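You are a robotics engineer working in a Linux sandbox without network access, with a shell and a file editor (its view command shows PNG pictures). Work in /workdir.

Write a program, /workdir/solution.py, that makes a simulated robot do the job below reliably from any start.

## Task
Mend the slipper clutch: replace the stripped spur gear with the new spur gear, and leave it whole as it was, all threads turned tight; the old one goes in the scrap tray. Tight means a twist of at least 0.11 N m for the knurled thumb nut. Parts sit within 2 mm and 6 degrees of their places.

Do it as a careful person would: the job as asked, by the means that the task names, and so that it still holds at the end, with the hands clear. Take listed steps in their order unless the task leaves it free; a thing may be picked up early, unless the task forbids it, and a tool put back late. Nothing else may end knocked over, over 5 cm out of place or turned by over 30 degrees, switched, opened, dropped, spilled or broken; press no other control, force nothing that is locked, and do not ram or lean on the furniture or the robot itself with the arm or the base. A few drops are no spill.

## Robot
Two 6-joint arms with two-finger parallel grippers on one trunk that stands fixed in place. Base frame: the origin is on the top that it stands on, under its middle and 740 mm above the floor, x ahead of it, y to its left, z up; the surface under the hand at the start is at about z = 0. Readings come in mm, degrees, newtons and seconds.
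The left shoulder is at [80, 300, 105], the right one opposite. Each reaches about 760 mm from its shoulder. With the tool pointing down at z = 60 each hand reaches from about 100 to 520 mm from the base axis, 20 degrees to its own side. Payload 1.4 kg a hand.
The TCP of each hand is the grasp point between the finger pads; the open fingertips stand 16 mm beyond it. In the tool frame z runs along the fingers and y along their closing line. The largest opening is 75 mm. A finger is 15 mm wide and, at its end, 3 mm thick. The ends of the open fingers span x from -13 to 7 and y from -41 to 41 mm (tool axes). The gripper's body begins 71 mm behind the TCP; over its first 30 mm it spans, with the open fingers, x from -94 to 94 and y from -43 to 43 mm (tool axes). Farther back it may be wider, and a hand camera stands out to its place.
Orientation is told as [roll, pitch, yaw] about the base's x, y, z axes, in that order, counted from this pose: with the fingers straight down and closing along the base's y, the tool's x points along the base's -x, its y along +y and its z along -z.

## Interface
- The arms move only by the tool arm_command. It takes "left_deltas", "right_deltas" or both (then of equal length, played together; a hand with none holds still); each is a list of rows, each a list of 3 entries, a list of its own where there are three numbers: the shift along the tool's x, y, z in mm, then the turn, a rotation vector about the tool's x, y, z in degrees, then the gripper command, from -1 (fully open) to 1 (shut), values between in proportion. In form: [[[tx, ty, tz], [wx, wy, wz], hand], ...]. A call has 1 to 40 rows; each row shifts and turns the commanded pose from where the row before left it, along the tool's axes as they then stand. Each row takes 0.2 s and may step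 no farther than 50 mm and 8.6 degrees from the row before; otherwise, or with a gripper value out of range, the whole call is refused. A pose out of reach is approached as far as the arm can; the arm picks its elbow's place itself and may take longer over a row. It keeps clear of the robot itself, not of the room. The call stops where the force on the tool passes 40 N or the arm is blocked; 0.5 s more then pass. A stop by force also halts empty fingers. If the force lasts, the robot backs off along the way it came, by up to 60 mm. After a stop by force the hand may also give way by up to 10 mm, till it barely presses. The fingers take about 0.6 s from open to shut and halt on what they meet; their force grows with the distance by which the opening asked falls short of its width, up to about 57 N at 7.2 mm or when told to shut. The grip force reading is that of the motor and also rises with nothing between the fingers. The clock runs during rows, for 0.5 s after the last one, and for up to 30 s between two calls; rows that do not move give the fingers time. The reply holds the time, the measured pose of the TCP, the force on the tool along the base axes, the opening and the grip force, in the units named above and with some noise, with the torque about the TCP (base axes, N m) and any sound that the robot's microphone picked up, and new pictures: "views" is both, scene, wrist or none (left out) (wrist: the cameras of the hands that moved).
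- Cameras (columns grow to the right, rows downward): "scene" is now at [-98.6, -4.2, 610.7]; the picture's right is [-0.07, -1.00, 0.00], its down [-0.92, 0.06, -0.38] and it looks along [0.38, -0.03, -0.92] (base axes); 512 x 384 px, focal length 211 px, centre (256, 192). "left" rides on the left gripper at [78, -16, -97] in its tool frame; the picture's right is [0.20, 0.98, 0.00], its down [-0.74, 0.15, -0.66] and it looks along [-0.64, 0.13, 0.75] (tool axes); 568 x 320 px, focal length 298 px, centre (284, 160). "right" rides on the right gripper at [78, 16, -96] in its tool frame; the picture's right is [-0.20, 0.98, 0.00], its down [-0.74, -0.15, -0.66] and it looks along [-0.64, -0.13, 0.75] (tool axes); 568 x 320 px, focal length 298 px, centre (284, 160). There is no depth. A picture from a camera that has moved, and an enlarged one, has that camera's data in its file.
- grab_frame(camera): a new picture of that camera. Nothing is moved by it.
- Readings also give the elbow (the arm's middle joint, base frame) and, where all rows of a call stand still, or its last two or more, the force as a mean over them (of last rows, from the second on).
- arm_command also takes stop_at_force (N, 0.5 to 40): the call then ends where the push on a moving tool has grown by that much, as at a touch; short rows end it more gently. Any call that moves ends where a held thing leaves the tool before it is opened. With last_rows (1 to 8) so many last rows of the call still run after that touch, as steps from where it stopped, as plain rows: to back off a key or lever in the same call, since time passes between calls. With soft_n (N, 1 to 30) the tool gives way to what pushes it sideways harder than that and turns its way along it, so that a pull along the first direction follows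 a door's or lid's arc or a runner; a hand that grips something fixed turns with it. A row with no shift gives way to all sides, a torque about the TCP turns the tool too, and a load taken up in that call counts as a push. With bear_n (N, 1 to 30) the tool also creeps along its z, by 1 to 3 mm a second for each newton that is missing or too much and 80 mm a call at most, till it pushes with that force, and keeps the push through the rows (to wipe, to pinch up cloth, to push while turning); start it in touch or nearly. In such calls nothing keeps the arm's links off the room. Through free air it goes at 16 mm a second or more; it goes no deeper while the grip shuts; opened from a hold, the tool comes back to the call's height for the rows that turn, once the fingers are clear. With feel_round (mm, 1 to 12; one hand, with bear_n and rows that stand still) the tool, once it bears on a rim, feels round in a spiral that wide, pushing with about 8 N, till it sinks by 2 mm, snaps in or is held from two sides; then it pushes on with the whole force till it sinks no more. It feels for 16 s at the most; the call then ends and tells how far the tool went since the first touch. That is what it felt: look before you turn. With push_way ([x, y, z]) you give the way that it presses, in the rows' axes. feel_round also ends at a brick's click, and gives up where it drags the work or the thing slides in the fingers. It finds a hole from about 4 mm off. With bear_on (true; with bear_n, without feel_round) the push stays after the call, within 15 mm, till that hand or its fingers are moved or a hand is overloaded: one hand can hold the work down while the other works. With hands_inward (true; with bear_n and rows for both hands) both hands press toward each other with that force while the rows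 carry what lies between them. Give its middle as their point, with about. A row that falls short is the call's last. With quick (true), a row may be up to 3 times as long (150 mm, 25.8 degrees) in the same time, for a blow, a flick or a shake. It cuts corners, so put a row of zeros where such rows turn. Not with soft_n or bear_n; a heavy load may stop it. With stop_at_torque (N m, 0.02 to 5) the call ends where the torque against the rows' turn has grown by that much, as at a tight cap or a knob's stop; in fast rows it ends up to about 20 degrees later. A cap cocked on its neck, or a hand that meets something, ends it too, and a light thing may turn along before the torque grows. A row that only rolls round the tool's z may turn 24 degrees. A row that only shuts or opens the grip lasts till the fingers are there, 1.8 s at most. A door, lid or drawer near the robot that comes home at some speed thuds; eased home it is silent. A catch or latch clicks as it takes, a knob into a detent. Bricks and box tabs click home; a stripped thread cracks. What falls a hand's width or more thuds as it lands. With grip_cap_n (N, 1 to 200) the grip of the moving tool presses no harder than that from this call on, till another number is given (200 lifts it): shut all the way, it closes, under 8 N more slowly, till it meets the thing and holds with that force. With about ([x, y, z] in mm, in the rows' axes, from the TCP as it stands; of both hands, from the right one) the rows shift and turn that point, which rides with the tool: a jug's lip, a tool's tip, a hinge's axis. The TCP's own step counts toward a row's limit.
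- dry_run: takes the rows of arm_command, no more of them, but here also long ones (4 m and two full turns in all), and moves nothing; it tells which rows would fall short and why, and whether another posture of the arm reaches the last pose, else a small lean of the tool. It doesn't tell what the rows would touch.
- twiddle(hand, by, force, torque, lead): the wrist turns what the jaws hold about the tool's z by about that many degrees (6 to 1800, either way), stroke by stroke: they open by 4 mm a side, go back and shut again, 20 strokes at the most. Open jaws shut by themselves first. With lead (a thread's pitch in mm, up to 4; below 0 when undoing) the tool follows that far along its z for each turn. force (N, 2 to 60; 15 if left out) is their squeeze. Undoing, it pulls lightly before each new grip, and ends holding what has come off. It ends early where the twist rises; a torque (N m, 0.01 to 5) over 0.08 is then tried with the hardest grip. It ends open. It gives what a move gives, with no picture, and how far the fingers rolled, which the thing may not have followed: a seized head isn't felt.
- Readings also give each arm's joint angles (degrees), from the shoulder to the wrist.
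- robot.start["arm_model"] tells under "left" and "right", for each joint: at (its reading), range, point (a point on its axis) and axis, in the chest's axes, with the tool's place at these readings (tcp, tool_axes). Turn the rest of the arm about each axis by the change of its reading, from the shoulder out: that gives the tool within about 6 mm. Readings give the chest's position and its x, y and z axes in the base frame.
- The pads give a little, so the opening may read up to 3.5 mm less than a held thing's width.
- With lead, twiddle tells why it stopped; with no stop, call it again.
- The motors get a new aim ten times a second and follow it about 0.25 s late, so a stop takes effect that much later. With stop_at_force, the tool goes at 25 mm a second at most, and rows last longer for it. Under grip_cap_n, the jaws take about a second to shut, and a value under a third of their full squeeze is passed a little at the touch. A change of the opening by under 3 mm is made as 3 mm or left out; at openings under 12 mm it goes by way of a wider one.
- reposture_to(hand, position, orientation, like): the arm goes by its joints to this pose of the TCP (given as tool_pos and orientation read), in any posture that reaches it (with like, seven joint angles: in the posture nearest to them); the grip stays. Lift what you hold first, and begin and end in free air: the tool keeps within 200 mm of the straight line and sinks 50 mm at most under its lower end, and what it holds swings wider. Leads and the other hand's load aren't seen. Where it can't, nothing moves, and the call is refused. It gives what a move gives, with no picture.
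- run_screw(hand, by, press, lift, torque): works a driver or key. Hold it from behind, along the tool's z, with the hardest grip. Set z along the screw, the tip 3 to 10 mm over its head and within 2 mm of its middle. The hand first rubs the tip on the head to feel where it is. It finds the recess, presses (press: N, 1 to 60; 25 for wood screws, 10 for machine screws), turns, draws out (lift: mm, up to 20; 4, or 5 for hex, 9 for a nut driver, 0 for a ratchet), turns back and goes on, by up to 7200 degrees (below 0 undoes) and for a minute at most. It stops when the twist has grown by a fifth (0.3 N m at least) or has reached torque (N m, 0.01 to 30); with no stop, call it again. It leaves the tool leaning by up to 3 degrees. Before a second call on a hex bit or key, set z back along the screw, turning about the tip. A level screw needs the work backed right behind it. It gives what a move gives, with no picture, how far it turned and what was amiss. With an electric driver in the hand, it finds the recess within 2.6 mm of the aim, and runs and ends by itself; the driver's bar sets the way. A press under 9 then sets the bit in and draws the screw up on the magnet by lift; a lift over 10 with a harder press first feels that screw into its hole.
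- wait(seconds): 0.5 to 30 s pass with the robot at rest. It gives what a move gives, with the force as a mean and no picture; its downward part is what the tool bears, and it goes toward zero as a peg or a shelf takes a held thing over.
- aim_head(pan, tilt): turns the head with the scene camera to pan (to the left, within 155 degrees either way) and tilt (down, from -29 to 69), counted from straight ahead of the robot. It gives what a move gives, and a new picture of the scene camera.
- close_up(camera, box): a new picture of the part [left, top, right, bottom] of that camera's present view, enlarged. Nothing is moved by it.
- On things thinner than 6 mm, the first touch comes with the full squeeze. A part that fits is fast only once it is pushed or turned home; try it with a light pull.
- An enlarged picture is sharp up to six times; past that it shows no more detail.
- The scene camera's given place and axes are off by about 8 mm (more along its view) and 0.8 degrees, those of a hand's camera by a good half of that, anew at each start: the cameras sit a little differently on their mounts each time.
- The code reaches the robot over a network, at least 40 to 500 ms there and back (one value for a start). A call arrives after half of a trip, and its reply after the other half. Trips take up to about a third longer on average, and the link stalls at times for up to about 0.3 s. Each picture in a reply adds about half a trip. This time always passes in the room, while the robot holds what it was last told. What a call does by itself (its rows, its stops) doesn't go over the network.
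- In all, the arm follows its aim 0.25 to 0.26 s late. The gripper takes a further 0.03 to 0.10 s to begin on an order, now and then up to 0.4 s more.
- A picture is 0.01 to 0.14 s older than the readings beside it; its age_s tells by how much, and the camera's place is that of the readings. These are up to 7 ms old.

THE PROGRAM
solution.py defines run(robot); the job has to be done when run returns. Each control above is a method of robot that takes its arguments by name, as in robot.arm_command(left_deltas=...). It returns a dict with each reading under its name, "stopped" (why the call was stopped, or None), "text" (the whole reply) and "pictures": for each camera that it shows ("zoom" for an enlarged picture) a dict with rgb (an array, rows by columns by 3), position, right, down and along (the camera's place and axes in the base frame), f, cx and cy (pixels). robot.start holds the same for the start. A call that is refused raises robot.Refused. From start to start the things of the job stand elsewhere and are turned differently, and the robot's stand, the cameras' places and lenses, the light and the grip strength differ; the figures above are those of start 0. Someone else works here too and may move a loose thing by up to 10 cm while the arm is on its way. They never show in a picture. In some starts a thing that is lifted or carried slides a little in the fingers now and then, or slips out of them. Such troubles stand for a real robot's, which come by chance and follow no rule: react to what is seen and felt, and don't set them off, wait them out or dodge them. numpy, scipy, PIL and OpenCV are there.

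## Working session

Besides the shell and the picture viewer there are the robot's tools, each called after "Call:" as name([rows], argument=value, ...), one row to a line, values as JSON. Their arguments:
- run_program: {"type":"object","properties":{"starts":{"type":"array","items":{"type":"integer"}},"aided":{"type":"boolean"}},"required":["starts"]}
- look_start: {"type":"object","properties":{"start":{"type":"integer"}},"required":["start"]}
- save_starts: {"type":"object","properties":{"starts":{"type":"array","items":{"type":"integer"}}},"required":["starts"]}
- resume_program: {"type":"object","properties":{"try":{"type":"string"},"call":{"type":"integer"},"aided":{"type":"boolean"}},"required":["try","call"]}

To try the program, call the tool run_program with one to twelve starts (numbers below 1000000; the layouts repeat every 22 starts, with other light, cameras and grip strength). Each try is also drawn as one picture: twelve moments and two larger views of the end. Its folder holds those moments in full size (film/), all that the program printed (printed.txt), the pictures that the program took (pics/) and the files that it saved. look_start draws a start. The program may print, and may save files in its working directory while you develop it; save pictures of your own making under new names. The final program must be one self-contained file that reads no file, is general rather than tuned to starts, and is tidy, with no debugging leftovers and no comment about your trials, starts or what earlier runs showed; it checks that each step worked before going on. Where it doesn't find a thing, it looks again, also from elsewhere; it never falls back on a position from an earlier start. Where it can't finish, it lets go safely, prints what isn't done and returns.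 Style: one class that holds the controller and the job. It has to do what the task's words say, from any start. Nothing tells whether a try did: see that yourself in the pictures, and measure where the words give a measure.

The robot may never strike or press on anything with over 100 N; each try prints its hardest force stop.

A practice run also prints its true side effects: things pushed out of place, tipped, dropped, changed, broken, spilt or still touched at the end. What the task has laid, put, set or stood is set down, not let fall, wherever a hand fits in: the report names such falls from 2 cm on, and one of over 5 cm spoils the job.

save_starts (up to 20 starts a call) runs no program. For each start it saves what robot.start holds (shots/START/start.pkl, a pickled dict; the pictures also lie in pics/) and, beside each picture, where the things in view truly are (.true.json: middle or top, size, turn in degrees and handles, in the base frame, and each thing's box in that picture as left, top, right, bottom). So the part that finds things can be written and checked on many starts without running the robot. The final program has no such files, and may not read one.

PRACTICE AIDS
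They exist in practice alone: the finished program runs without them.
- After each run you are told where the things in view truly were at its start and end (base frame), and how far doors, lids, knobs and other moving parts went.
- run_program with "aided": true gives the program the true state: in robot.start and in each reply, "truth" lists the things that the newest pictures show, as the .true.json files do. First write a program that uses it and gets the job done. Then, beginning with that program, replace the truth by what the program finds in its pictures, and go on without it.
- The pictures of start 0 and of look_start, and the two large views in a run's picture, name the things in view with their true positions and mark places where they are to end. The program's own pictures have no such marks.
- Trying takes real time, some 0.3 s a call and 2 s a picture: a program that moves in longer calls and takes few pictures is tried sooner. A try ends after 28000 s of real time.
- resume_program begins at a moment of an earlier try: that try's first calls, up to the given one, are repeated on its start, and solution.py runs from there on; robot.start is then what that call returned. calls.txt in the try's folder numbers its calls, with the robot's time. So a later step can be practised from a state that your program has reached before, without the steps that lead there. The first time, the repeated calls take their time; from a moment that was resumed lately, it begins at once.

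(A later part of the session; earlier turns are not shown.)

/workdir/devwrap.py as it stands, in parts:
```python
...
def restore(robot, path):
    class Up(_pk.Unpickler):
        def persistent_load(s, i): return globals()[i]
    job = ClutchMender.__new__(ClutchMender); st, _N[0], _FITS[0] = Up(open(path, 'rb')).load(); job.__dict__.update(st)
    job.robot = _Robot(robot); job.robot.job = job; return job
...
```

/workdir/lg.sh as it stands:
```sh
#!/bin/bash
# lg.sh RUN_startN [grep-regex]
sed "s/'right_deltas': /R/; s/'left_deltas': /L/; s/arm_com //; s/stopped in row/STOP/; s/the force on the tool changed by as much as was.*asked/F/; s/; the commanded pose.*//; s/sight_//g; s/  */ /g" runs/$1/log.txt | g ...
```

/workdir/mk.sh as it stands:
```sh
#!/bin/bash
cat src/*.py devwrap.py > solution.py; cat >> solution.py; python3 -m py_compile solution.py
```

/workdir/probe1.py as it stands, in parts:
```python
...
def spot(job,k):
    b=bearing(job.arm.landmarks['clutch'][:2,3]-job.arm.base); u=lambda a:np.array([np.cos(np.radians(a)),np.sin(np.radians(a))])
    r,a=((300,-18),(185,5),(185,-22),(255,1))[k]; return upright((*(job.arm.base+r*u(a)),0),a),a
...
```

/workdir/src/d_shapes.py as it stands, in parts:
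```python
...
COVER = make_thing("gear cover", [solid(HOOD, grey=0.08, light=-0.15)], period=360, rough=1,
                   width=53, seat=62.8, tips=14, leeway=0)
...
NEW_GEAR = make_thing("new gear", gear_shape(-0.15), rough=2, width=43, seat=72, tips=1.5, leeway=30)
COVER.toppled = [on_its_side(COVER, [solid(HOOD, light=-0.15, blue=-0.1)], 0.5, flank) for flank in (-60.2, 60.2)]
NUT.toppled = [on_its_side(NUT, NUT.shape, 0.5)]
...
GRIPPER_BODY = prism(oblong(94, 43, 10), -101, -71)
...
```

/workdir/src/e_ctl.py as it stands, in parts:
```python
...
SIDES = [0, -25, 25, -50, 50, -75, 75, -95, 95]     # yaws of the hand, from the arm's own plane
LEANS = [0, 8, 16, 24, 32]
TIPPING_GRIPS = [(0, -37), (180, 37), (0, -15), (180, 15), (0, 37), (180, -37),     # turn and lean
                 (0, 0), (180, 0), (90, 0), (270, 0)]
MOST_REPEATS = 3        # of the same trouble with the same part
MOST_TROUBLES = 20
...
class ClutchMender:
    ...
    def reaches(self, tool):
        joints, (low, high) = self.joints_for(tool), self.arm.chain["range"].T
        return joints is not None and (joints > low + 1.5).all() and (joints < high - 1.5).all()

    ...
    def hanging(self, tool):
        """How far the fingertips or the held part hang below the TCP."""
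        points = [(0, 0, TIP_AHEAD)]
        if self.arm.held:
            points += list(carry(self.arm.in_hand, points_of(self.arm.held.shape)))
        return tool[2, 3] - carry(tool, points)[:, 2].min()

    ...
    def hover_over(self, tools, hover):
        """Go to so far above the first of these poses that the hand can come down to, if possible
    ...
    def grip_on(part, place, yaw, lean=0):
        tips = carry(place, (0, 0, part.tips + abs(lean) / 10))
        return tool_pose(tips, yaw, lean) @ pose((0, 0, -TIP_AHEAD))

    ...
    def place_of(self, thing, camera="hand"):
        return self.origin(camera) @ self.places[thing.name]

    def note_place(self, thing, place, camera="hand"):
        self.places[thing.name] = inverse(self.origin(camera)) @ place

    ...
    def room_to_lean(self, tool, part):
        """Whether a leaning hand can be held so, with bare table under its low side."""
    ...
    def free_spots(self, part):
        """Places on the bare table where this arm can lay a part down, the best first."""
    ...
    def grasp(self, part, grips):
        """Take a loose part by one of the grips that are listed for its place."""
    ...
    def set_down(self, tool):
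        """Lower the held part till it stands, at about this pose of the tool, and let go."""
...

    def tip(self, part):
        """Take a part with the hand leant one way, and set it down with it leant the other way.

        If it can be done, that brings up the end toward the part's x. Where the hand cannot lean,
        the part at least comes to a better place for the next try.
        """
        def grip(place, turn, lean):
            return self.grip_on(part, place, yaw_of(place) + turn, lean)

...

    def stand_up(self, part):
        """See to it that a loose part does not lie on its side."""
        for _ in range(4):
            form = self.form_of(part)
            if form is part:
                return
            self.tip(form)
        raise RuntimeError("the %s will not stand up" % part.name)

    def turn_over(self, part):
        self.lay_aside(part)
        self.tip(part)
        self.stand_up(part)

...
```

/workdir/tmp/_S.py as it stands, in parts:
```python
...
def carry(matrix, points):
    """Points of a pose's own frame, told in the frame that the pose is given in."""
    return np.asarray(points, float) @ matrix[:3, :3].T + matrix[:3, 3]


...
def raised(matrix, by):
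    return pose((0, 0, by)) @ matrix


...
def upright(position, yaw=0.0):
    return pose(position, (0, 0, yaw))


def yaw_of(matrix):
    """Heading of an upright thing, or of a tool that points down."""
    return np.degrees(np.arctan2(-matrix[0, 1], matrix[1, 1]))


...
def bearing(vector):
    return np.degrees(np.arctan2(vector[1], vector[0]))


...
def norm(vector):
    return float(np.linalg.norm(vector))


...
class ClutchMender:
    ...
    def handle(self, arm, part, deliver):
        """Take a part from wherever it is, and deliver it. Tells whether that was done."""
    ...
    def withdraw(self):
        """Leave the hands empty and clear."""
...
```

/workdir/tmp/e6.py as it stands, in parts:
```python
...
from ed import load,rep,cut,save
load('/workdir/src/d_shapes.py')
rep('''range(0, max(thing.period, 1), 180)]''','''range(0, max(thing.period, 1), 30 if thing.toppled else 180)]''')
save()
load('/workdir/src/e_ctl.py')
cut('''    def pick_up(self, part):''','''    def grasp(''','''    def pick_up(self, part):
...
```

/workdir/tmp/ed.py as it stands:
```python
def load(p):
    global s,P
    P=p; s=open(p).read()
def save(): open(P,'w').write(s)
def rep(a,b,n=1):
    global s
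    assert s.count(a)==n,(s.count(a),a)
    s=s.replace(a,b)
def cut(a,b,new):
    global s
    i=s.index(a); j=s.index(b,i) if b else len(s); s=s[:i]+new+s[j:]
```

```bash
cd /workdir; W=200 ./lg.sh 048_start77 '>>>|!!!|<<<|TRUTH|grip_cap|heard|STOP' | grep -v map_table | head -100
```

```text
[47 73s] >>> recover gear cover
[48 75s] >>> seek_again gear cover
[50 77s] >>> seek gear cover
[55 77s] <<< seek [ 57.9 138.68 -0.74 0. 0. 72.16]
[55 77s] >>> stand_up gear cover
[55 77s] >>> form_of gear cover
[65 95s] <<< form_of (360, 53)
[65 95s] >>> handle left gear cover
[65 95s] >>> pick_up gear cover
[76 112s] {L1, 'stop_at_force': 5} [55.4, 120.4, 42.0] [-0.9, -20.8, -74.3] F [0.1, -0.1, -0.7] T [-0.05, 0.0, 0.03] w 72.8 0.0 STOP 1 (left hand): F
[78 115s] TRUTH gear cover ([67.0, 148.0, 29.0], 107.0, 180) -> ([65.0, 148.0, 29.0], 106.0, 180)
[78 115s] {L6, 'grip_cap_n': 40} [55.4, 121.9, 38.5] [-0.9, -20.7, -73.2] F [0.3, -1.5, 3.3] T [0.14, 0.01, 0.08] w 52.7 34.0 
[80 116s] >>> lay_aside gear cover
[87 132s] {L7, 'stop_at_force': 5} [317.8, 96.0, 36.4] [-4.4, -15.5, 62.4] F [-1.4, 1.7, 0.2] T [-0.03, 0.03, 0.0] w 52.7 34.0 STOP 7 (left hand): F
[89 134s] TRUTH gear cover ([65.0, 148.0, 29.0], 106.0, 180) -> ([316.0, 103.0, 29.0], -118.0, 180)
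[90 136s] !!! pick_up the gear cover lay the wrong way round
[90 136s] >>> recover gear cover
[92 139s] >>> seek_again gear cover
[94 143s] >>> seek gear cover
[96 143s] <<< seek [ 305.7 110.81 -2.15 -0. -0. -117.08]
[96 143s] >>> stand_up gear cover
[96 143s] >>> form_of gear cover
[106 158s] <<< form_of (360, 53)
[106 158s] >>> pick_up gear cover
[117 178s] {L6, 'grip_cap_n': 40} [317.4, 95.2, 35.7] [4.6, -0.4, -118.6] F [0.5, 0.6, -0.1] T [0.01, -0.01, -0.01] w 52.7 38.4 
[119 180s] >>> snap_on gear cover
[128 190s] {L3, 'stop_at_force': 5} [177.1, -11.4, 162.9] [5.0, 3.8, -137.3] F [-0.7, 1.3, 8.6] T [-0.03, 0.13, -0.02] w 52.7 33.5 STOP 2 (left hand): F
[129 191s] {L3, 'stop_at_force': 9} [177.1, -9.8, 163.6] [5.3, 4.0, -137.4] F [-1.0, 2.7, -0.4] T [0.01, -0.03, 0.0] w 52.7 33.3 STOP 2 (left hand): F
[130 192s] {L3, 'stop_at_force': 14} [177.5, -9.5, 163.8] [5.3, 3.9, -137.3] F [-1.0, 2.4, -1.3] T [0.0, -0.06, 0.02] w 52.7 33.4 STOP 3 (left hand): F
[131 194s] {L3, 'stop_at_force': 14} [177.6, -9.7, 163.4] [5.3, 3.9, -137.3] F [-0.9, 4.3, -2.1] T [-0.02, -0.02, 0.07] w 52.7 33.8 STOP 3 (left hand): F
[131 194s] >>> lay_aside gear cover
[140 204s] {L7, 'stop_at_force': 5} [106.4, 123.9, 44.8] [4.7, -4.3, -80.8] F [0.7, 0.2, -0.3] T [-0.03, 0.0, -0.02] w 52.7 33.0 STOP 7 (left hand): F
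[141 206s] {L6, 'stop_at_force': 9} [106.3, 124.0, 44.8] [4.7, -4.3, -80.8] F [0.9, 0.9, 0.6] T [-0.03, 0.04, 0.0] w 52.7 33.3 STOP 2 (left hand): F
[142 207s] {L6, 'stop_at_force': 14} [106.1, 124.2, 44.8] [4.7, -4.3, -80.8] F [-0.1, 0.4, 0.3] T [0.02, 0.02, -0.01] w 52.7 33.3 STOP 3 (left hand): F
[143 208s] {L6, 'stop_at_force': 14} [105.9, 124.7, 44.9] [4.7, -4.3, -80.8] F [-0.5, -0.3, 1.0] T [0.05, -0.02, 0.02] w 52.7 33.5 STOP 3 (left hand): F
[144 210s] !!! lay_aside the gear cover found no footing
[144 210s] !!! snap_on the gear cover found no footing
[144 210s] >>> snap_on gear cover
[153 220s] {L3, 'stop_at_force': 5} [181.8, -3.8, 162.4] [6.4, 0.6, -139.4] F [-1.3, 1.2, 11.7] T [0.07, 0.21, -0.03] w 52.7 33.3 STOP 3 (left hand): F
[154 221s] {L3, 'stop_at_force': 9} [181.7, -2.2, 163.3] [6.7, 0.7, -139.4] F [-1.3, 2.8, 0.4] T [0.05, 0.04, 0.0] w 52.7 33.3 STOP 3 (left hand): F
[155 222s] {L3, 'stop_at_force': 14} [181.4, -1.5, 163.6] [7.0, 0.7, -139.5] F [-0.9, 1.2, 0.6] T [-0.01, 0.04, 0.0] w 52.7 33.4 STOP 3 (left hand): F
[156 224s] {L3, 'stop_at_force': 14} [181.5, -1.4, 163.5] [6.7, 0.7, -139.4] F [-2.1, 2.7, -0.6] T [-0.01, 0.06, -0.06] w 52.7 33.6 STOP 3 (left hand): F
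[156 224s] >>> lay_aside gear cover
[165 240s] TRUTH gear cover ([316.0, 103.0, 29.0], -118.0, 180) -> ([337.0, 121.0, 29.0], -37.0, 180)
[166 242s] >>> tip gear cover
[185 262s] {L6, 'grip_cap_n': 40} [332.0, 113.4, 29.1] [1.5, -4.4, -37.7] F [-0.7, 0.5, 0.9] T [0.04, -0.01, 0.0] w 52.7 34.5 
[191 278s] {L7, 'stop_at_force': 5} [356.6, 127.1, 42.8] [7.0, -45.1, -113.7] F [-1.8, 0.4, -0.1] T [0.01, 0.01, 0.0] w 52.7 30.1 STOP 7 (left hand): F
[193 280s] TRUTH gear cover ([337.0, 121.0, 29.0], -37.0, 180) -> ([349.0, 103.0, 29.0], -108.0, 180)
[194 282s] >>> stand_up gear cover
[194 282s] >>> form_of gear cover
[205 295s] <<< form_of (360, 53)
[205 295s] !!! snap_on the cover met the nut, and has been turned over
[205 295s] >>> recover gear cover
[206 300s] >>> seek_again gear cover
[208 303s] >>> seek gear cover
[215 303s] <<< seek [ 337.05 111.69 -2.01 -0. -0. -107.09]
[215 303s] >>> stand_up gear cover
[215 303s] >>> form_of gear cover
[225 322s] <<< form_of (360, 53)
[225 322s] >>> pick_up gear cover
[234 341s] {L6, 'grip_cap_n': 40} [349.0, 97.0, 35.3] [4.7, -0.6, -108.7] F [-0.3, 1.2, -0.4] T [0.06, -0.04, 0.02] w 52.7 38.5 
[236 342s] >>> snap_on gear cover
[242 350s] {L3, 'stop_at_force': 5} [177.9, -15.1, 152.2] [4.7, -1.0, -135.8] F [-1.7, 2.8, -0.7] T [-0.03, -0.04, 0.01] w 52.7 38.5 STOP 3 (left hand): F
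[243 351s] {L3, 'stop_at_force': 9} [178.0, -14.6, 152.6] [4.7, -1.0, -135.7] F [-0.6, 2.5, -1.7] T [-0.01, -0.02, 0.01] w 52.7 38.4 STOP 3 (left hand): F
[244 352s] {L3, 'stop_at_force': 14} [177.6, -13.9, 152.0] [4.9, -1.0, -135.8] F [-0.4, 2.5, -0.2] T [-0.04, -0.02, 0.03] w 52.7 38.1 STOP 3 (left hand): F
[245 354s] {L3, 'stop_at_force': 14} [177.8, -13.4, 151.8] [5.1, -0.8, -135.7] F [-1.2, 1.7, -1.2] T [0.02, -0.02, 0.0] w 52.7 38.7 STOP 3 (left hand): F
[245 354s] >>> lay_aside gear cover
[251 366s] {L7, 'stop_at_force': 5} [322.6, 97.6, 31.8] [1.3, -4.2, -38.8] F [-0.6, 0.1, 0.1] T [0.01, -0.01, 0.02] w 52.7 38.5 STOP 7 (left hand): F
[253 368s] TRUTH gear cover ([349.0, 103.0, 29.0], -108.0, 180) -> ([329.0, 104.0, 29.0], -38.0, 180)
[254 370s] >>> tip gear cover
[268 385s] {L6, 'grip_cap_n': 40} [323.0, 96.5, 30.3] [1.4, -4.4, -39.3] F [0.2, -0.1, -0.3] T [-0.02, -0.02, 0.0] w 52.7 39.0 
[274 402s] {L7, 'stop_at_force': 5} [17.2, 118.6, 49.9] [-5.8, -48.5, -45.1] F [1.2, 0.6, -0.3] T [-0.03, -0.04, -0.01] w 52.7 38.4 STOP 6 (left hand): F
[275 403s] {L4, 'stop_at_force': 9} [18.1, 117.6, 49.3] [-5.5, -49.0, -45.2] F [0.9, 0.4, 0.9] T [0.03, -0.01, 0.02] w 52.7 38.3 STOP 3 (left hand): F
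[277 405s] TRUTH gear cover ([329.0, 104.0, 29.0], -38.0, 180) -> ([78.0, 97.0, 29.0], -38.0, 180)
[278 407s] >>> stand_up gear cover
[278 407s] >>> form_of gear cover
[289 423s] <<< form_of (360, 53)
[289 423s] !!! snap_on the cover met the nut, and has been turned over
[289 423s] >>> recover gear cover
[290 428s] >>> seek_again gear cover
[292 431s] >>> seek gear cover
[297 431s] <<< seek [ 60.83 93.98 -6.55 0. 0. -38.21]
[297 431s] >>> stand_up gear cover
[297 431s] >>> form_of gear cover
[307 449s] <<< form_of (360, 53)
[307 449s] >>> pick_up gear cover
[319 467s] {L6, 'grip_cap_n': 40} [62.8, 81.3, 32.3] [-2.4, -4.1, -39.1] F [-0.6, 1.0, 0.6] T [0.02, -0.04, 0.02] w 52.7 38.3 
[321 469s] >>> snap_on gear cover
[330 480s] {L3, 'stop_at_force': 5} [177.2, -16.1, 152.3] [5.6, -1.8, -135.7] F [-0.1, 1.4, -0.4] T [-0.04, -0.04, -0.02] w 52.7 38.4 STOP 2 (left hand): F
[331 482s] {L3, 'stop_at_force': 9} [177.1, -15.8, 152.3] [5.7, -1.8, -135.8] F [-1.2, 2.5, -0.5] T [-0.03, -0.02, 0.02] w 52.7 38.5 STOP 3 (left hand): F
[332 483s] {L3, 'stop_at_force': 14} [177.5, -15.2, 151.7] [5.4, -2.0, -135.7] F [-1.4, 2.2, 0.4] T [0.02, 0.02, 0.0] w 52.7 38.3 STOP 3 (left hand): F
[333 484s] {L3, 'stop_at_force': 14} [177.6, -15.2, 151.6] [5.2, -1.8, -135.7] F [-1.2, 2.1, -0.9] T [-0.02, 0.04, -0.01] w 52.7 38.5 STOP 3 (left hand): F
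[333 484s] >>> lay_aside gear cover
[339 497s] {L7, 'stop_at_force': 5} [322.9, 96.8, 31.3] [0.9, -4.4, -38.6] F [-0.7, 0.5, 0.1] T [0.02, -0.04, -0.04] w 52.7 38.4 STOP 7 (left hand): F
[341 500s] TRUTH gear cover ([78.0, 97.0, 29.0], -38.0, 180) -> ([329.0, 104.0, 29.0], -37.0, 180)
[342 501s] >>> tip gear cover
[359 520s] {L6, 'grip_cap_n': 40} [323.7, 95.4, 29.6] [1.3, -4.6, -39.1] F [0.2, 0.3, -0.3] T [-0.06, -0.02, 0.0] w 52.4 37.8 
[365 536s] {L7, 'stop_at_force': 5} [340.9, 81.5, 42.3] [6.8, -45.5, -121.1] F [-0.9, 0.3, -0.8] T [-0.06, 0.03, 0.01] w 52.4 38.2 STOP 7 (left hand): F
[367 539s] TRUTH gear cover ([329.0, 104.0, 29.0], -37.0, 180) -> ([331.0, 64.0, 29.0], -115.0, 180)
[368 541s] >>> stand_up gear cover
```

```bash
cd /workdir && cat > tmp/e.py <<'E'
import ed
ed.load('/workdir/src/e_ctl.py')
ed.cut('TIPPING_GRIPS =','MOST_REPEATS','TIPPING_LEANS = [37, 26, 15]\n')
ed.cut('    def tip(','    def stand_up','''    def tip(self, part, higher=0.0):
        """Take a part with the hand leant one way, and set it down with it leant the other way.

        If it can be done, that brings up the end toward the part's x. Where the hand cannot lean,
        the part at least comes to a better place for the next try.
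        """
        def grip(place, turn, lean):
            return self.grip_on(part, raised(place, higher), yaw_of(place) + turn, lean)

        def resting(place, turn, lean):
            tool = grip(place, turn, lean)
            return raised(tool, self.hanging(tool) - tool[2, 3])

        def merit(lean):
            tool = resting(np.eye(4), 0, lean)
            clear, held = carry(tool, GRIPPER_BODY)[:, 2].min() > 10, tool @ self.arm.in_hand
            return clear, 0.2 * held[2, 0] - held[2, 2]

        spots = [upright(spot, bearing(spot[:2] - self.arm.base)) for spot in self.free_spots(part)]
        ways = [(turn, sense * lean) for lean in TIPPING_LEANS for sense in (1, -1) for turn in range(0, 360, 45)]
        if part.period:
            ways = [(turn, way * sense * lean) for way in (1, -1) for lean in TIPPING_LEANS
                    for turn, sense in ((0, -1), (180, 1))] + [(turn, 0) for turn in (0, 180, 90, 270)]
        ways = [way for way in ways if not way[1] or self.room_to_lean(grip(self.place_of(part), *way), part)]
        self.grasp(part, lambda place: [grip(place, *way) for way in ways])
        leans = sorted(range(-55, 56, 6), key=merit, reverse=True)[:2]
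        ends = [(spot, side, lean) for lean in leans for spot in spots for side in SIDES
                if self.room_to_lean(resting(spot, side, lean), part)]
        ends.sort(key=lambda end: (not self.reaches(grip(*end[:2], -0.7 * end[2])), norm(end[0][:2, 3]) < 170))
        tools = [resting(*end) for end in ends]
        choice = self.hover_over(tools, 25)
        if choice is None:
            raise RuntimeError("there is no room to tip the " + part.name)
        tipped = tools[choice] @ self.arm.in_hand
        self.set_down(tools[choice])
        self.note_place(part, upright((*tipped[:2, 3], 0), bearing(-tipped[:2, 2])))

''')
ed.rep('''        self.tip(part)
        self.stand_up(part)''','''        self.tip(part, max(0.0, part.height - 40))
        self.stand_up(part)''')
ed.save()
E
(cd tmp && python3 e.py); ls runs/048_start77/ck_*; grep -n "^1[12][0-9] " runs/048_start77/calls.txt | head -12
```

```text
runs/048_start77/ck_166_tip.pkl
runs/048_start77/ck_205_recover.pkl
runs/048_start77/ck_254_tip.pkl
runs/048_start77/ck_289_recover.pkl
runs/048_start77/ck_342_tip.pkl
runs/048_start77/ck_47_recover.pkl
runs/048_start77/ck_65_cover.pkl
runs/048_start77/ck_90_recover.pkl
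110:110 167.7 s close_up
111:111 169.7 s arm_command
112:112 172.8 s arm_command
113:113 173.6 s arm_command
114:114 174.4 s arm_command
115:115 174.6 s close_up
116:116 175.6 s arm_command
117:117 178.2 s arm_command
118:118 179.7 s arm_command
119:119 179.8 s close_up
120:120 180.2 s dry_run
121:121 184.7 s arm_command
```

```bash
cd /workdir && ./mk.sh <<'E'
def run(robot):
    job = restore(robot, '/workdir/runs/048_start77/ck_166_tip.pkl'); job.troubles = []
    try: job.tip(COVER, 16.7); job.stand_up(COVER)
    except RuntimeError as e: print(e)
    MOST = globals(); MOST['MOST_REPEATS'] = 1
    print(job.handle(job.fitter, COVER, job.snap_on)); job.withdraw()
    print('calls', _N[0])
E
```

```text
(no output)
```

Call:
resume_program(try="runs/048_start77", call=120, aided=true)

```text
start 77: the program ran to its end; ended at 703 s after 411 calls; force stops 0; side effects: none; picture: runs/049_start77/film.png
truly, at the start (base frame, mm): new spur gear middle [298.0, 213.0, 24.0], turned -172.0 degrees; gear cover middle [182.0, -2.0, 92.0], turned -135.0 degrees; scrap tray top [7.0, -148.0, 4.0], turned -135.0 degrees; peg block middle [246.0, 206.0, 13.0], turned -172.0 degrees; leaflet middle [424.0, -103.0, 133.0], turned -116.0 degrees; scrap tray middle [7.0, -148.0, 13.0], turned -135.0 degrees; duct tape middle [99.0, -587.0, 24.0], turned -135.0 degrees
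truly, at the end (base frame, mm): new spur gear middle [298.0, 213.0, 24.0], turned -172.0 degrees; gear cover middle [182.0, -2.0, 92.0], turned -135.0 degrees; scrap tray top [7.0, -148.0, 4.0], turned -135.0 degrees; peg block middle [246.0, 206.0, 13.0], turned -172.0 degrees; leaflet middle [426.0, -104.0, 133.0], turned -117.0 degrees; scrap tray middle [7.0, -148.0, 13.0], turned -135.0 degrees; duct tape middle [99.0, -587.0, 24.0], turned -135.0 degrees
the gear cover is out of reach
Trying again: the arm was stopped on its way
Trying again: the gear cover is not between the fingers
Trying again: the gear cover is not where it seemed to be
Trying again: the gear cover lay the wrong way round
True
calls 577
```

```bash
cd /workdir; W=170 ./lg.sh 049_start77 '>>> (tip|snap|pick|recover)|!!!|<<< form|TRUTH|grip_cap|heard|STOP' | grep -v map_table | head -60
```

```text
[166 0s] >>> tip gear cover
[168 184s] TRUTH gear cover ([316.0, 103.0, 40.0], -118.0, 180) -> ([317.0, 102.0, 29.0], -118.0, 180)
[241 185s] !!! tip the gear cover is out of reach
[241 185s] >>> pick_up gear cover
[242 213s] TRUTH gear cover ([317.0, 102.0, 29.0], -118.0, 180) -> ([317.0, 104.0, 29.0], -120.0, 180)
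[242 213s] !!! pick_up the arm was stopped on its way
[242 213s] >>> recover gear cover
[243 215s] TRUTH gear cover ([317.0, 104.0, 29.0], -120.0, 180) -> ([315.0, 105.0, 29.0], -122.0, 180)
[264 248s] <<< form_of (360, 53)
[264 248s] >>> pick_up gear cover
[276 273s] {L6, 'grip_cap_n': 40} [316.8, 95.9, 35.7] [4.9, 0.3, -123.6] F [-1.4, 1.4, 0.4] T [-0.01, 0.01, -0.01] w 52.7 39.0 
[278 274s] >>> snap_on gear cover
[287 285s] {L3, 'stop_at_force': 5} [178.3, -13.5, 159.1] [5.1, -3.7, -136.2] F [0.3, 1.6, -1.2] T [0.04, -0.02, -0.01] w 52.7 38.1 STOP 2 (left hand): F
[288 286s] {L3, 'stop_at_force': 9} [178.3, -13.0, 159.2] [5.2, -3.8, -136.2] F [-0.6, 1.1, 0.0] T [0.0, -0.03, -0.01] w 52.7 38.4 STOP 2 (left hand): F
[289 287s] {L3, 'stop_at_force': 14} [178.4, -12.5, 158.7] [5.4, -3.8, -136.2] F [-0.9, 1.9, -1.3] T [0.01, -0.03, 0.03] w 52.7 37.6 STOP 3 (left hand): F
[290 289s] {L3, 'stop_at_force': 14} [178.6, -12.1, 158.5] [5.1, -3.5, -136.1] F [-1.6, 1.8, -1.6] T [-0.01, -0.01, 0.03] w 52.7 37.5 STOP 3 (left hand): F
[297 304s] {L7, 'stop_at_force': 5} [396.2, 311.4, 37.5] [1.7, -7.7, 0.6] F [0.4, -0.8, 0.9] T [-0.03, 0.05, -0.01] w 52.7 38.4 STOP 7 (left hand): F
[299 307s] TRUTH gear cover ([315.0, 105.0, 29.0], -122.0, 180) -> ([403.0, 311.0, 29.0], 2.0, 180)
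[300 309s] >>> tip gear cover
[317 329s] {L6, 'grip_cap_n': 40} [388.6, 311.1, 57.2] [2.1, -41.5, 0.8] F [0.4, -0.4, 0.0] T [-0.01, 0.02, -0.01] w 52.7 34.4 
[323 345s] {L7, 'stop_at_force': 5} [321.5, 117.4, 42.8] [-7.2, 52.4, 50.1] F [0.0, -0.5, -0.6] T [0.0, -0.02, 0.03] w 52.7 34.3 STOP 7 (left hand): F
[325 347s] TRUTH gear cover ([403.0, 311.0, 29.0], 2.0, 180) -> ([326.0, 107.0, 34.0], -31.0, 90)
[337 366s] <<< form_of (360, np.float64(65.16495445401054))
[337 366s] >>> tip gear cover
[359 396s] !!! tip the gear cover is not between the fingers
[359 396s] !!! stand_up the gear cover is not between the fingers
[359 396s] !!! snap_on the gear cover is not between the fingers
[359 396s] >>> recover gear cover
[388 438s] !!! form_of the gear cover is not where it seemed to be
[388 438s] !!! stand_up the gear cover is not where it seemed to be
[388 438s] !!! recover the gear cover is not where it seemed to be
[388 438s] >>> recover gear cover
[436 497s] <<< form_of (360, np.float64(65.16495445401054))
[436 497s] >>> tip gear cover
[440 507s] TRUTH gear cover ([326.0, 107.0, 34.0], -31.0, 90) -> ([295.0, 101.0, 33.0], 112.0, 91)
[441 507s] TRUTH gear cover ([295.0, 101.0, 33.0], 112.0, 91) -> ([277.0, 87.0, 32.0], 86.0, 93)
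[442 507s] TRUTH gear cover ([277.0, 87.0, 32.0], 86.0, 93) -> ([257.0, 110.0, 23.0], 90.0, 90)
[474 546s] {L2, 'stop_at_force': 5} [228.8, 91.0, 34.4] [4.3, 28.5, -178.6] F [-0.5, 0.0, 0.0] T [0.0, -0.02, 0.04] w 74.8 0.1 STOP 2 (left hand): F
[476 550s] TRUTH gear cover ([257.0, 110.0, 23.0], 90.0, 90) -> ([258.0, 107.0, 23.0], 90.0, 90)
[476 550s] {L6, 'grip_cap_n': 40} [229.1, 88.8, 34.0] [5.1, 28.9, -178.3] F [-0.5, -0.6, 1.4] T [0.01, 0.08, -0.03] w 63.6 34.4 
[483 568s] {L7, 'stop_at_force': 5} [350.3, 118.5, 51.6] [7.7, -51.6, -116.6] F [-1.0, 0.1, -1.4] T [-0.03, 0.01, 0.02] w 63.6 34.3 STOP 7 (left hand): F
[485 571s] TRUTH gear cover ([258.0, 107.0, 23.0], 90.0, 90) -> ([356.0, 129.0, 29.0], -170.0, 0)
[497 586s] <<< form_of (360, 53)
[497 586s] >>> pick_up gear cover
[503 600s] {L12, 'stop_at_force': 5} [364.1, 121.1, 38.9] [-1.7, -4.5, 8.3] F [0.0, 1.0, 0.3] T [0.01, -0.04, 0.02] w 70.7 0.0 STOP 12 (left hand): F
[508 604s] TRUTH leaflet ([424.0, -103.0, 133.0], -116.0, 0) -> ([426.0, -104.0, 133.0], -117.0, 0)
[509 606s] {L6, 'grip_cap_n': 40} [364.4, 123.2, 27.7] [-1.8, -4.3, 8.8] F [-0.6, -1.1, -0.9] T [-0.01, 0.0, 0.03] w 52.7 34.0 
[517 619s] {L7, 'stop_at_force': 5} [35.2, 110.4, 29.3] [-4.4, -1.6, -0.5] F [-1.3, 0.1, -0.3] T [0.05, -0.03, -0.01] w 52.7 34.0 STOP 6 (left hand): F
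[519 621s] TRUTH gear cover ([356.0, 129.0, 29.0], -170.0, 0) -> ([38.0, 129.0, 29.0], -179.0, 0)
[520 623s] !!! pick_up the gear cover lay the wrong way round
[520 623s] >>> recover gear cover
[536 646s] <<< form_of (360, 53)
[536 646s] >>> pick_up gear cover
[545 666s] {L6, 'grip_cap_n': 40} [25.2, 108.3, 35.1] [5.0, -0.7, 179.9] F [0.6, 1.3, 0.0] T [0.0, 0.02, -0.03] w 52.7 38.7 
[547 668s] >>> snap_on gear cover
[564 684s] {L4, 'stop_at_force': 5} [176.6, -16.3, 100.1] [4.5, -0.3, -136.0] F [-0.7, 3.2, -1.4] T [-0.02, -0.02, -0.06] w 52.7 37.8 STOP 4 (left hand): F
[565 685s] {L3, 'stop_at_force': 9} [176.5, -16.2, 99.9] [4.8, -0.5, -136.0] F [-0.1, 3.5, 0.0] T [0.02, 0.01, 0.0] w 52.7 39.1 STOP 3 (left hand): F
[566 686s] {L2, 'grip_cap_n': 200} [176.7, -16.4, 99.9] [4.6, -0.5, -136.0] F [-0.3, 2.3, 0.9] T [-0.02, 0.03, -0.02] w 52.4 56.8 
[569 691s] {L4} [177.2, -16.0, 96.9] [5.0, -0.6, -136.0] F [0.8, -5.8, 15.3] T [0.73, 0.64, 0.18] w 52.7 56.1 ['heard: snap']
[571 693s] TRUTH gear cover ([38.0, 129.0, 29.0], -179.0, 0) -> ([182.0, -2.0, 92.0], -135.0, 0)
```

Call:
resume_program(try="runs/048_start77", call=166, aided=true)

```text
start 77: the program ran to its end; ended at 653 s after 251 calls; force stops 0; side effects: none; picture: runs/050_start77/film.png
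truly, at the start (base frame, mm): new spur gear middle [298.0, 213.0, 24.0], turned -172.0 degrees; gear cover middle [182.0, -2.0, 92.0], turned -135.0 degrees; scrap tray top [7.0, -148.0, 4.0], turned -135.0 degrees; peg block middle [246.0, 206.0, 13.0], turned -172.0 degrees; leaflet middle [424.0, -103.0, 133.0], turned -116.0 degrees; scrap tray middle [7.0, -148.0, 13.0], turned -135.0 degrees; duct tape middle [99.0, -587.0, 24.0], turned -135.0 degrees
truly, at the end (base frame, mm): new spur gear middle [298.0, 213.0, 24.0], turned -172.0 degrees; slipper plate middle [187.0, 4.0, 86.0], turned -135.0 degrees; slipper spring middle [187.0, 4.0, 99.0], turned -135.0 degrees; knurled thumb nut middle [187.0, 4.0, 111.0], turned -135.0 degrees; gear cover middle [307.0, 124.0, 34.0], turned -54.0 degrees; stripped spur gear middle [187.0, 4.0, 76.0], turned -135.0 degrees; scrap tray top [7.0, -148.0, 4.0], turned -135.0 degrees; peg block middle [246.0, 206.0, 13.0], turned -172.0 degrees; leaflet middle [424.0, -103.0, 133.0], turned -116.0 degrees; scrap tray middle [7.0, -148.0, 13.0], turned -135.0 degrees; duct tape middle [99.0, -587.0, 24.0], turned -135.0 degrees
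the fingers missed the gear cover
Trying again: the gear cover is not where it seemed to be
Trying again: the hand met something on its way down
Giving up: the gear cover is not where it seemed to be
False
calls 417
```

```bash
cd /workdir; W=170 ./lg.sh 050_start77 '>>> (tip|snap|pick|recover)|!!!|<<< form|<<< seek|TRUTH|grip_cap|heard|STOP' | grep -v map_table | head -60
```

```text
[166 0s] >>> tip gear cover
[182 261s] {L6, 'grip_cap_n': 40} [321.3, 115.8, 55.1] [1.5, -30.4, -38.1] F [0.0, -0.7, -0.3] T [-0.02, 0.01, 0.01] w 52.7 38.2 
[190 279s] TRUTH gear cover ([331.0, 119.0, 29.0], -37.0, 180) -> ([332.0, 116.0, 34.0], -32.0, 90)
[202 298s] <<< form_of (360, np.float64(65.16495445401054))
[202 298s] >>> tip gear cover
[213 320s] TRUTH gear cover ([332.0, 116.0, 34.0], -32.0, 90) -> ([336.0, 114.0, 34.0], 147.0, 90)
[213 320s] {L6, 'grip_cap_n': 40} [322.8, 84.2, 39.9] [4.6, 14.8, -123.2] F [0.1, -0.3, 0.0] T [0.01, -0.01, 0.0] w 52.0 33.9 
[213 320s] !!! tip the fingers missed the gear cover
[213 320s] !!! stand_up the fingers missed the gear cover
[213 320s] >>> pick_up gear cover
[214 322s] TRUTH gear cover ([336.0, 114.0, 34.0], 147.0, 90) -> ([335.0, 115.0, 146.0], 147.0, 90)
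[215 324s] TRUTH gear cover ([335.0, 115.0, 146.0], 147.0, 90) -> ([342.0, 97.0, 23.0], 156.0, 90)
[215 324s] {L4} [322.0, 86.6, 153.5] [4.5, 14.9, -123.3] F [1.3, -1.2, -0.2] T [0.01, -0.01, 0.02] w 71.1 0.0 ['heard: thud']
[228 331s] <<< seek [329.82 115.25 6.33 0. 0. 67.03]
[235 349s] <<< seek [334.66 111.53 0.54 0. 0. 66.72]
[247 362s] <<< seek [334.56 111.31 0.34 0. 0. 66.98]
[247 362s] !!! pick_up the gear cover is not where it seemed to be
[247 362s] >>> recover gear cover
[257 373s] <<< seek [333.59 111.5 3.25 0. 0. 66.55]
[267 394s] <<< form_of (360, np.float64(65.16495445401054))
[267 394s] >>> tip gear cover
[278 416s] {L6, 'grip_cap_n': 40} [344.1, 112.6, 18.3] [-5.7, 34.7, 61.5] F [-2.5, 0.0, -0.6] T [-0.06, -0.03, 0.0] w 63.6 37.1 
[285 437s] {L7, 'stop_at_force': 5} [352.0, 120.8, 53.2] [8.4, -51.4, -116.9] F [-1.7, -0.3, -0.9] T [-0.03, 0.01, 0.05] w 63.6 37.3 STOP 7 (left hand): F
[287 440s] TRUTH gear cover ([342.0, 97.0, 23.0], 156.0, 90) -> ([359.0, 129.0, 29.0], -48.0, 180)
[299 455s] <<< form_of (360, 53)
[299 455s] >>> pick_up gear cover
[311 476s] {L6, 'grip_cap_n': 40} [355.8, 122.5, 31.0] [2.6, -4.1, -49.7] F [-0.6, 1.3, -0.1] T [0.02, 0.03, 0.01] w 52.4 39.1 
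[313 477s] >>> snap_on gear cover
[319 486s] {L3, 'stop_at_force': 5} [176.6, -16.4, 151.1] [5.5, -1.4, -136.3] F [-0.5, 1.9, -1.1] T [0.02, 0.02, -0.01] w 52.4 38.6 STOP 2 (left hand): F
[320 488s] {L3, 'stop_at_force': 9} [177.0, -16.0, 151.1] [5.7, -1.5, -136.3] F [-0.6, 2.4, -0.4] T [0.02, -0.03, -0.01] w 52.4 38.2 STOP 2 (left hand): F
[321 489s] {L3, 'stop_at_force': 14} [176.7, -15.5, 150.6] [5.7, -1.5, -136.2] F [-0.3, 2.9, -1.3] T [-0.01, -0.03, -0.03] w 52.4 38.1 STOP 3 (left hand): F
[322 490s] {L3, 'stop_at_force': 14} [176.3, -15.3, 150.5] [5.7, -1.5, -136.3] F [-1.3, 1.6, 0.3] T [-0.02, 0.01, -0.01] w 52.4 38.8 STOP 3 (left hand): F
[328 502s] {L7, 'stop_at_force': 5} [323.6, 96.7, 30.3] [1.5, -5.0, -39.2] F [-0.6, 0.6, 0.4] T [0.0, 0.02, 0.0] w 52.4 38.5 STOP 7 (left hand): F
[330 505s] TRUTH gear cover ([359.0, 129.0, 29.0], -48.0, 180) -> ([329.0, 105.0, 29.0], -38.0, 180)
[331 506s] >>> tip gear cover
[348 525s] {L6, 'grip_cap_n': 40} [318.8, 101.1, 55.3] [1.7, -31.0, -38.1] F [0.5, -1.1, 0.0] T [0.0, 0.01, 0.0] w 52.7 38.2 
[359 548s] TRUTH gear cover ([329.0, 105.0, 29.0], -38.0, 180) -> ([307.0, 124.0, 34.0], -54.0, 90)
[371 566s] <<< form_of (360, np.float64(65.16495445401054))
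[371 566s] >>> tip gear cover
[378 587s] {L12, 'stop_at_force': 5} [292.1, 93.3, 52.5] [4.8, 15.9, -144.4] F [-0.8, 1.1, 0.1] T [0.0, 0.0, -0.02] w 74.8 0.1 STOP 12 (left hand): F
[379 589s] {L1, 'stop_at_force': 9} [292.0, 93.7, 52.1] [4.7, 15.9, -144.4] F [-0.3, 1.8, 0.1] T [-0.04, 0.0, 0.01] w 74.8 0.0 STOP 1 (left hand): F
[380 590s] {L1, 'stop_at_force': 14} [292.0, 93.7, 52.1] [4.8, 15.9, -144.4] F [0.2, 0.6, 1.3] T [-0.08, 0.05, 0.04] w 74.8 0.4 STOP 1 (left hand): F
[381 591s] {L1, 'stop_at_force': 14} [292.0, 93.6, 52.1] [4.8, 15.9, -144.4] F [0.2, 0.8, 2.6] T [-0.15, 0.15, -0.01] w 74.8 0.0 STOP 1 (left hand): F
[381 591s] !!! tip the hand met something on its way down
[381 591s] !!! stand_up the hand met something on its way down
[381 591s] !!! snap_on the hand met something on its way down
[381 591s] >>> recover gear cover
[394 599s] <<< seek None
[404 618s] <<< seek [207.83 37.73 9.6 0. 0. 136.45]
[414 641s] !!! form_of the gear cover is not where it seemed to be
[414 641s] !!! stand_up the gear cover is not where it seemed to be
[414 641s] !!! recover the gear cover is not where it seemed to be
```

```bash
cd /workdir && cat > tmp/e.py <<'E'
import ed
ed.load('/workdir/src/d_shapes.py')
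ed.rep("for flank in (-60.2, 60.2)]","for flank in (-60, 60, 180)]")
ed.save()
E
(cd tmp && python3 e.py); ./mk.sh <<'E'
def run(robot):
    job = restore(robot, '/workdir/runs/050_start77/ck_202_tip.pkl'); job.troubles = []
    try: job.stand_up(COVER)
    except RuntimeError as e: print(e); return
    MOST = globals(); MOST['MOST_REPEATS'] = 1
    print(job.handle(job.fitter, COVER, job.snap_on)); job.withdraw()
    print('calls', _N[0])
E
sed -n '1,2p;200,204p' runs/050_start77/calls.txt
```

```text
1 1.3 s aim_head
2 2.0 s close_up
200 295.3 s dry_run
201 298.4 s arm_command
202 298.5 s close_up
203 302.4 s aim_head
204 304.4 s arm_command
```

Call:
resume_program(try="runs/050_start77", call=202, aided=true)

```text
start 77: the program ran to its end; ended at 336 s after 23 calls; force stops 0; side effects: none; picture: runs/051_start77/film.png
truly, at the start (base frame, mm): new spur gear middle [298.0, 213.0, 24.0], turned -172.0 degrees; gear cover middle [182.0, -2.0, 92.0], turned -135.0 degrees; scrap tray top [7.0, -148.0, 4.0], turned -135.0 degrees; peg block middle [246.0, 206.0, 13.0], turned -172.0 degrees; leaflet middle [424.0, -103.0, 133.0], turned -116.0 degrees; scrap tray middle [7.0, -148.0, 13.0], turned -135.0 degrees; duct tape middle [99.0, -587.0, 24.0], turned -135.0 degrees
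truly, at the end (base frame, mm): new spur gear middle [298.0, 213.0, 24.0], turned -172.0 degrees; slipper plate middle [187.0, 4.0, 86.0], turned -135.0 degrees; knurled thumb nut middle [187.0, 4.0, 111.0], turned -135.0 degrees; gear cover middle [249.0, 131.0, 23.0], turned 92.0 degrees; stripped spur gear middle [187.0, 4.0, 76.0], turned -135.0 degrees; scrap tray top [7.0, -148.0, 4.0], turned -135.0 degrees; peg block middle [246.0, 206.0, 13.0], turned -172.0 degrees; leaflet middle [424.0, -103.0, 133.0], turned -116.0 degrees; scrap tray middle [7.0, -148.0, 13.0], turned -135.0 degrees; duct tape middle [99.0, -587.0, 24.0], turned -135.0 degrees
the gear cover is not between the fingers
```

```bash
cd /workdir; W=190 ./lg.sh 051_start77 '>>> |!!!|<<< |TRUTH|grip_cap|heard|STOP|home_in|grasp|share 0.[6-9]|L[0-9]' | grep -v map_table | head -60
```

```text
[202 0s] >>> stand_up gear cover
[202 0s] >>> form_of gear cover
[203 300s] {L4} [261.9, 66.3, 154.0] [-3.3, -4.0, 9.7] F [-2.1, 1.4, -0.8] T [-0.01, -0.04, -0.01] w 74.8 0.1 
[204 300s] dry_run {L16} ['every row is in reach']
[205 306s] {L24} [335.8, 137.7, 154.9] [4.7, -2.0, -93.2] F [-2.7, 1.4, -2.2] T [0.02, -0.02, 0.01] w 74.8 0.0 
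[207 306s] dry_run {L8} ['every row is in reach']
[208 309s] {L12} [303.0, 124.6, 152.6] [1.1, -4.6, -38.5] F [-0.9, -0.4, -0.4] T [-0.03, -0.03, -0.04] w 74.8 0.1 
[210 309s] dry_run {L7} ['every row is in reach']
[211 313s] {L11} [296.1, 88.4, 153.8] [-3.2, -3.9, 16.6] F [-2.0, 1.9, -1.9] T [-0.02, -0.01, -0.05] w 74.8 0.0 
[212 313s] f397 form_of<stand_up share 0.76 moved [-6.55 1.87 0.96 -0.01 0.05 0.35] at [ 320.7 106.1 6.2 -121.6]
[212 313s] f400 form_of<stand_up share 0.76 moved [-6.54 1.9 0.97 -0.01 0.05 0.2 ] at [ 320.7 106.1 6.2 -121.6]
[212 313s] f403 form_of<stand_up share 0.76 moved [-6.53 1.91 0.99 -0.01 0.05 0.07] at [ 320.7 106.1 6.2 -121.6]
[212 313s] f432 form_of<stand_up share 0.62 moved [11.07 -7.21 0.45 -0. 0.04 30.2 ] at [ 312.4 106.9 6. -121.9]
[212 313s] f433 form_of<stand_up share 0.72 moved [-1.19 3.24 -4.16 0.49 -0.18 0.89] at [ 316.1 105.9 1.9 -121. ]
[212 313s] f435 form_of<stand_up share 0.62 moved [ 7.67 -5.6 0.44 -0. 0.07 0.31] at [ 312.4 106.9 6. -121.8]
[212 313s] f436 form_of<stand_up share 0.72 moved [-1.23 3.26 -4.17 0.49 -0.18 0.78] at [ 316.2 105.9 1.9 -121. ]
[212 313s] f439 form_of<stand_up share 0.73 moved [ 6.01 0.99 -3.76 0.41 -0.15 -28.58] at [ 316.3 105.9 1.8 -120.7]
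[212 313s] <<< form_of (360, np.float64(54.4))
[212 313s] >>> tip gear cover
[214 322s] {L4} [296.3, 88.1, 153.9] [-3.3, -4.0, 16.5] F [-1.4, 0.3, -0.8] T [0.0, 0.01, -0.01] w 74.8 0.0 
[215 322s] dry_run {L12} ['every row is in reach']
[216 325s] {L10} [318.6, 87.6, 138.6] [-4.8, -15.5, 57.3] F [0.2, -0.3, 1.2] T [0.01, 0.01, 0.02] w 74.8 0.0 
[217 325s] f447 home_in share 0.65 moved [-9.67 -2.11 4.7 0.02 0.03 -0.37] at [ 312.5 111.7 10.6 -122. ]
[217 325s] f448 home_in share 0.65 moved [-9.67 -2.11 4.69 0.03 0.02 -0.37] at [ 312.5 111.7 10.6 -122. ]
[218 327s] TRUTH gear cover ([332.0, 116.0, 34.0], -32.0, 90) -> ([258.0, 131.0, 23.0], 93.0, 90)
[218 327s] {L6, 'stop_at_force': 5} [322.3, 97.2, 112.2] [-4.6, -15.6, 57.3] F [1.5, -1.4, 0.7] T [0.0, 0.01, 0.0] w 74.8 0.0 
[219 331s] TRUTH gear cover ([258.0, 131.0, 23.0], 93.0, 90) -> ([252.0, 131.0, 23.0], 92.0, 90)
[219 331s] {L15, 'stop_at_force': 5} [322.0, 96.2, 50.5] [-4.7, -15.5, 57.2] F [-2.3, 1.2, 0.7] T [0.03, 0.04, -0.02] w 74.8 0.0 STOP 15 (left hand): F
[220 332s] TRUTH gear cover ([252.0, 131.0, 23.0], 92.0, 90) -> ([250.0, 131.0, 23.0], 92.0, 90)
[220 332s] {L2, 'stop_at_force': 9} [322.3, 96.4, 48.1] [-4.6, -15.5, 57.1] F [-1.4, 2.1, -0.4] T [0.01, -0.04, 0.03] w 74.8 0.1 STOP 2 (left hand): F
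[221 333s] {L2, 'stop_at_force': 14} [322.8, 95.7, 44.9] [-4.7, -15.5, 57.1] F [0.1, -0.3, 0.9] T [-0.04, 0.01, -0.01] w 74.8 0.1 
[222 334s] {L1} [322.8, 95.4, 42.5] [-4.7, -15.5, 57.1] F [-0.8, 0.6, 0.5] T [-0.02, 0.01, 0.02] w 74.8 0.0 
[223 334s] {L1} [322.9, 94.9, 42.6] [-4.7, -16.1, 57.0] F [-1.0, 1.4, -0.4] T [-0.01, -0.01, 0.01] w 74.8 0.1 
[224 335s] {L1} [322.8, 94.1, 42.9] [-4.8, -16.0, 57.4] F [-1.6, 1.3, -0.4] T [0.03, -0.03, -0.02] w 74.8 0.1 
[225 335s] f449 grasp share 0.02 moved [ 0.16 1.5 0.21 0.09 -0.02 0.03] at [ 313. 109.9 10.6 -122.1]
[225 335s] f450 grasp share 0.03 moved [-1.27 1.73 0.74 0.04 -0.01 0.04] at [ 313.9 111. 11.1 -122.1]
[225 335s] !!! tip the gear cover is not between the fingers
[225 335s] !!! stand_up the gear cover is not between the fingers
```

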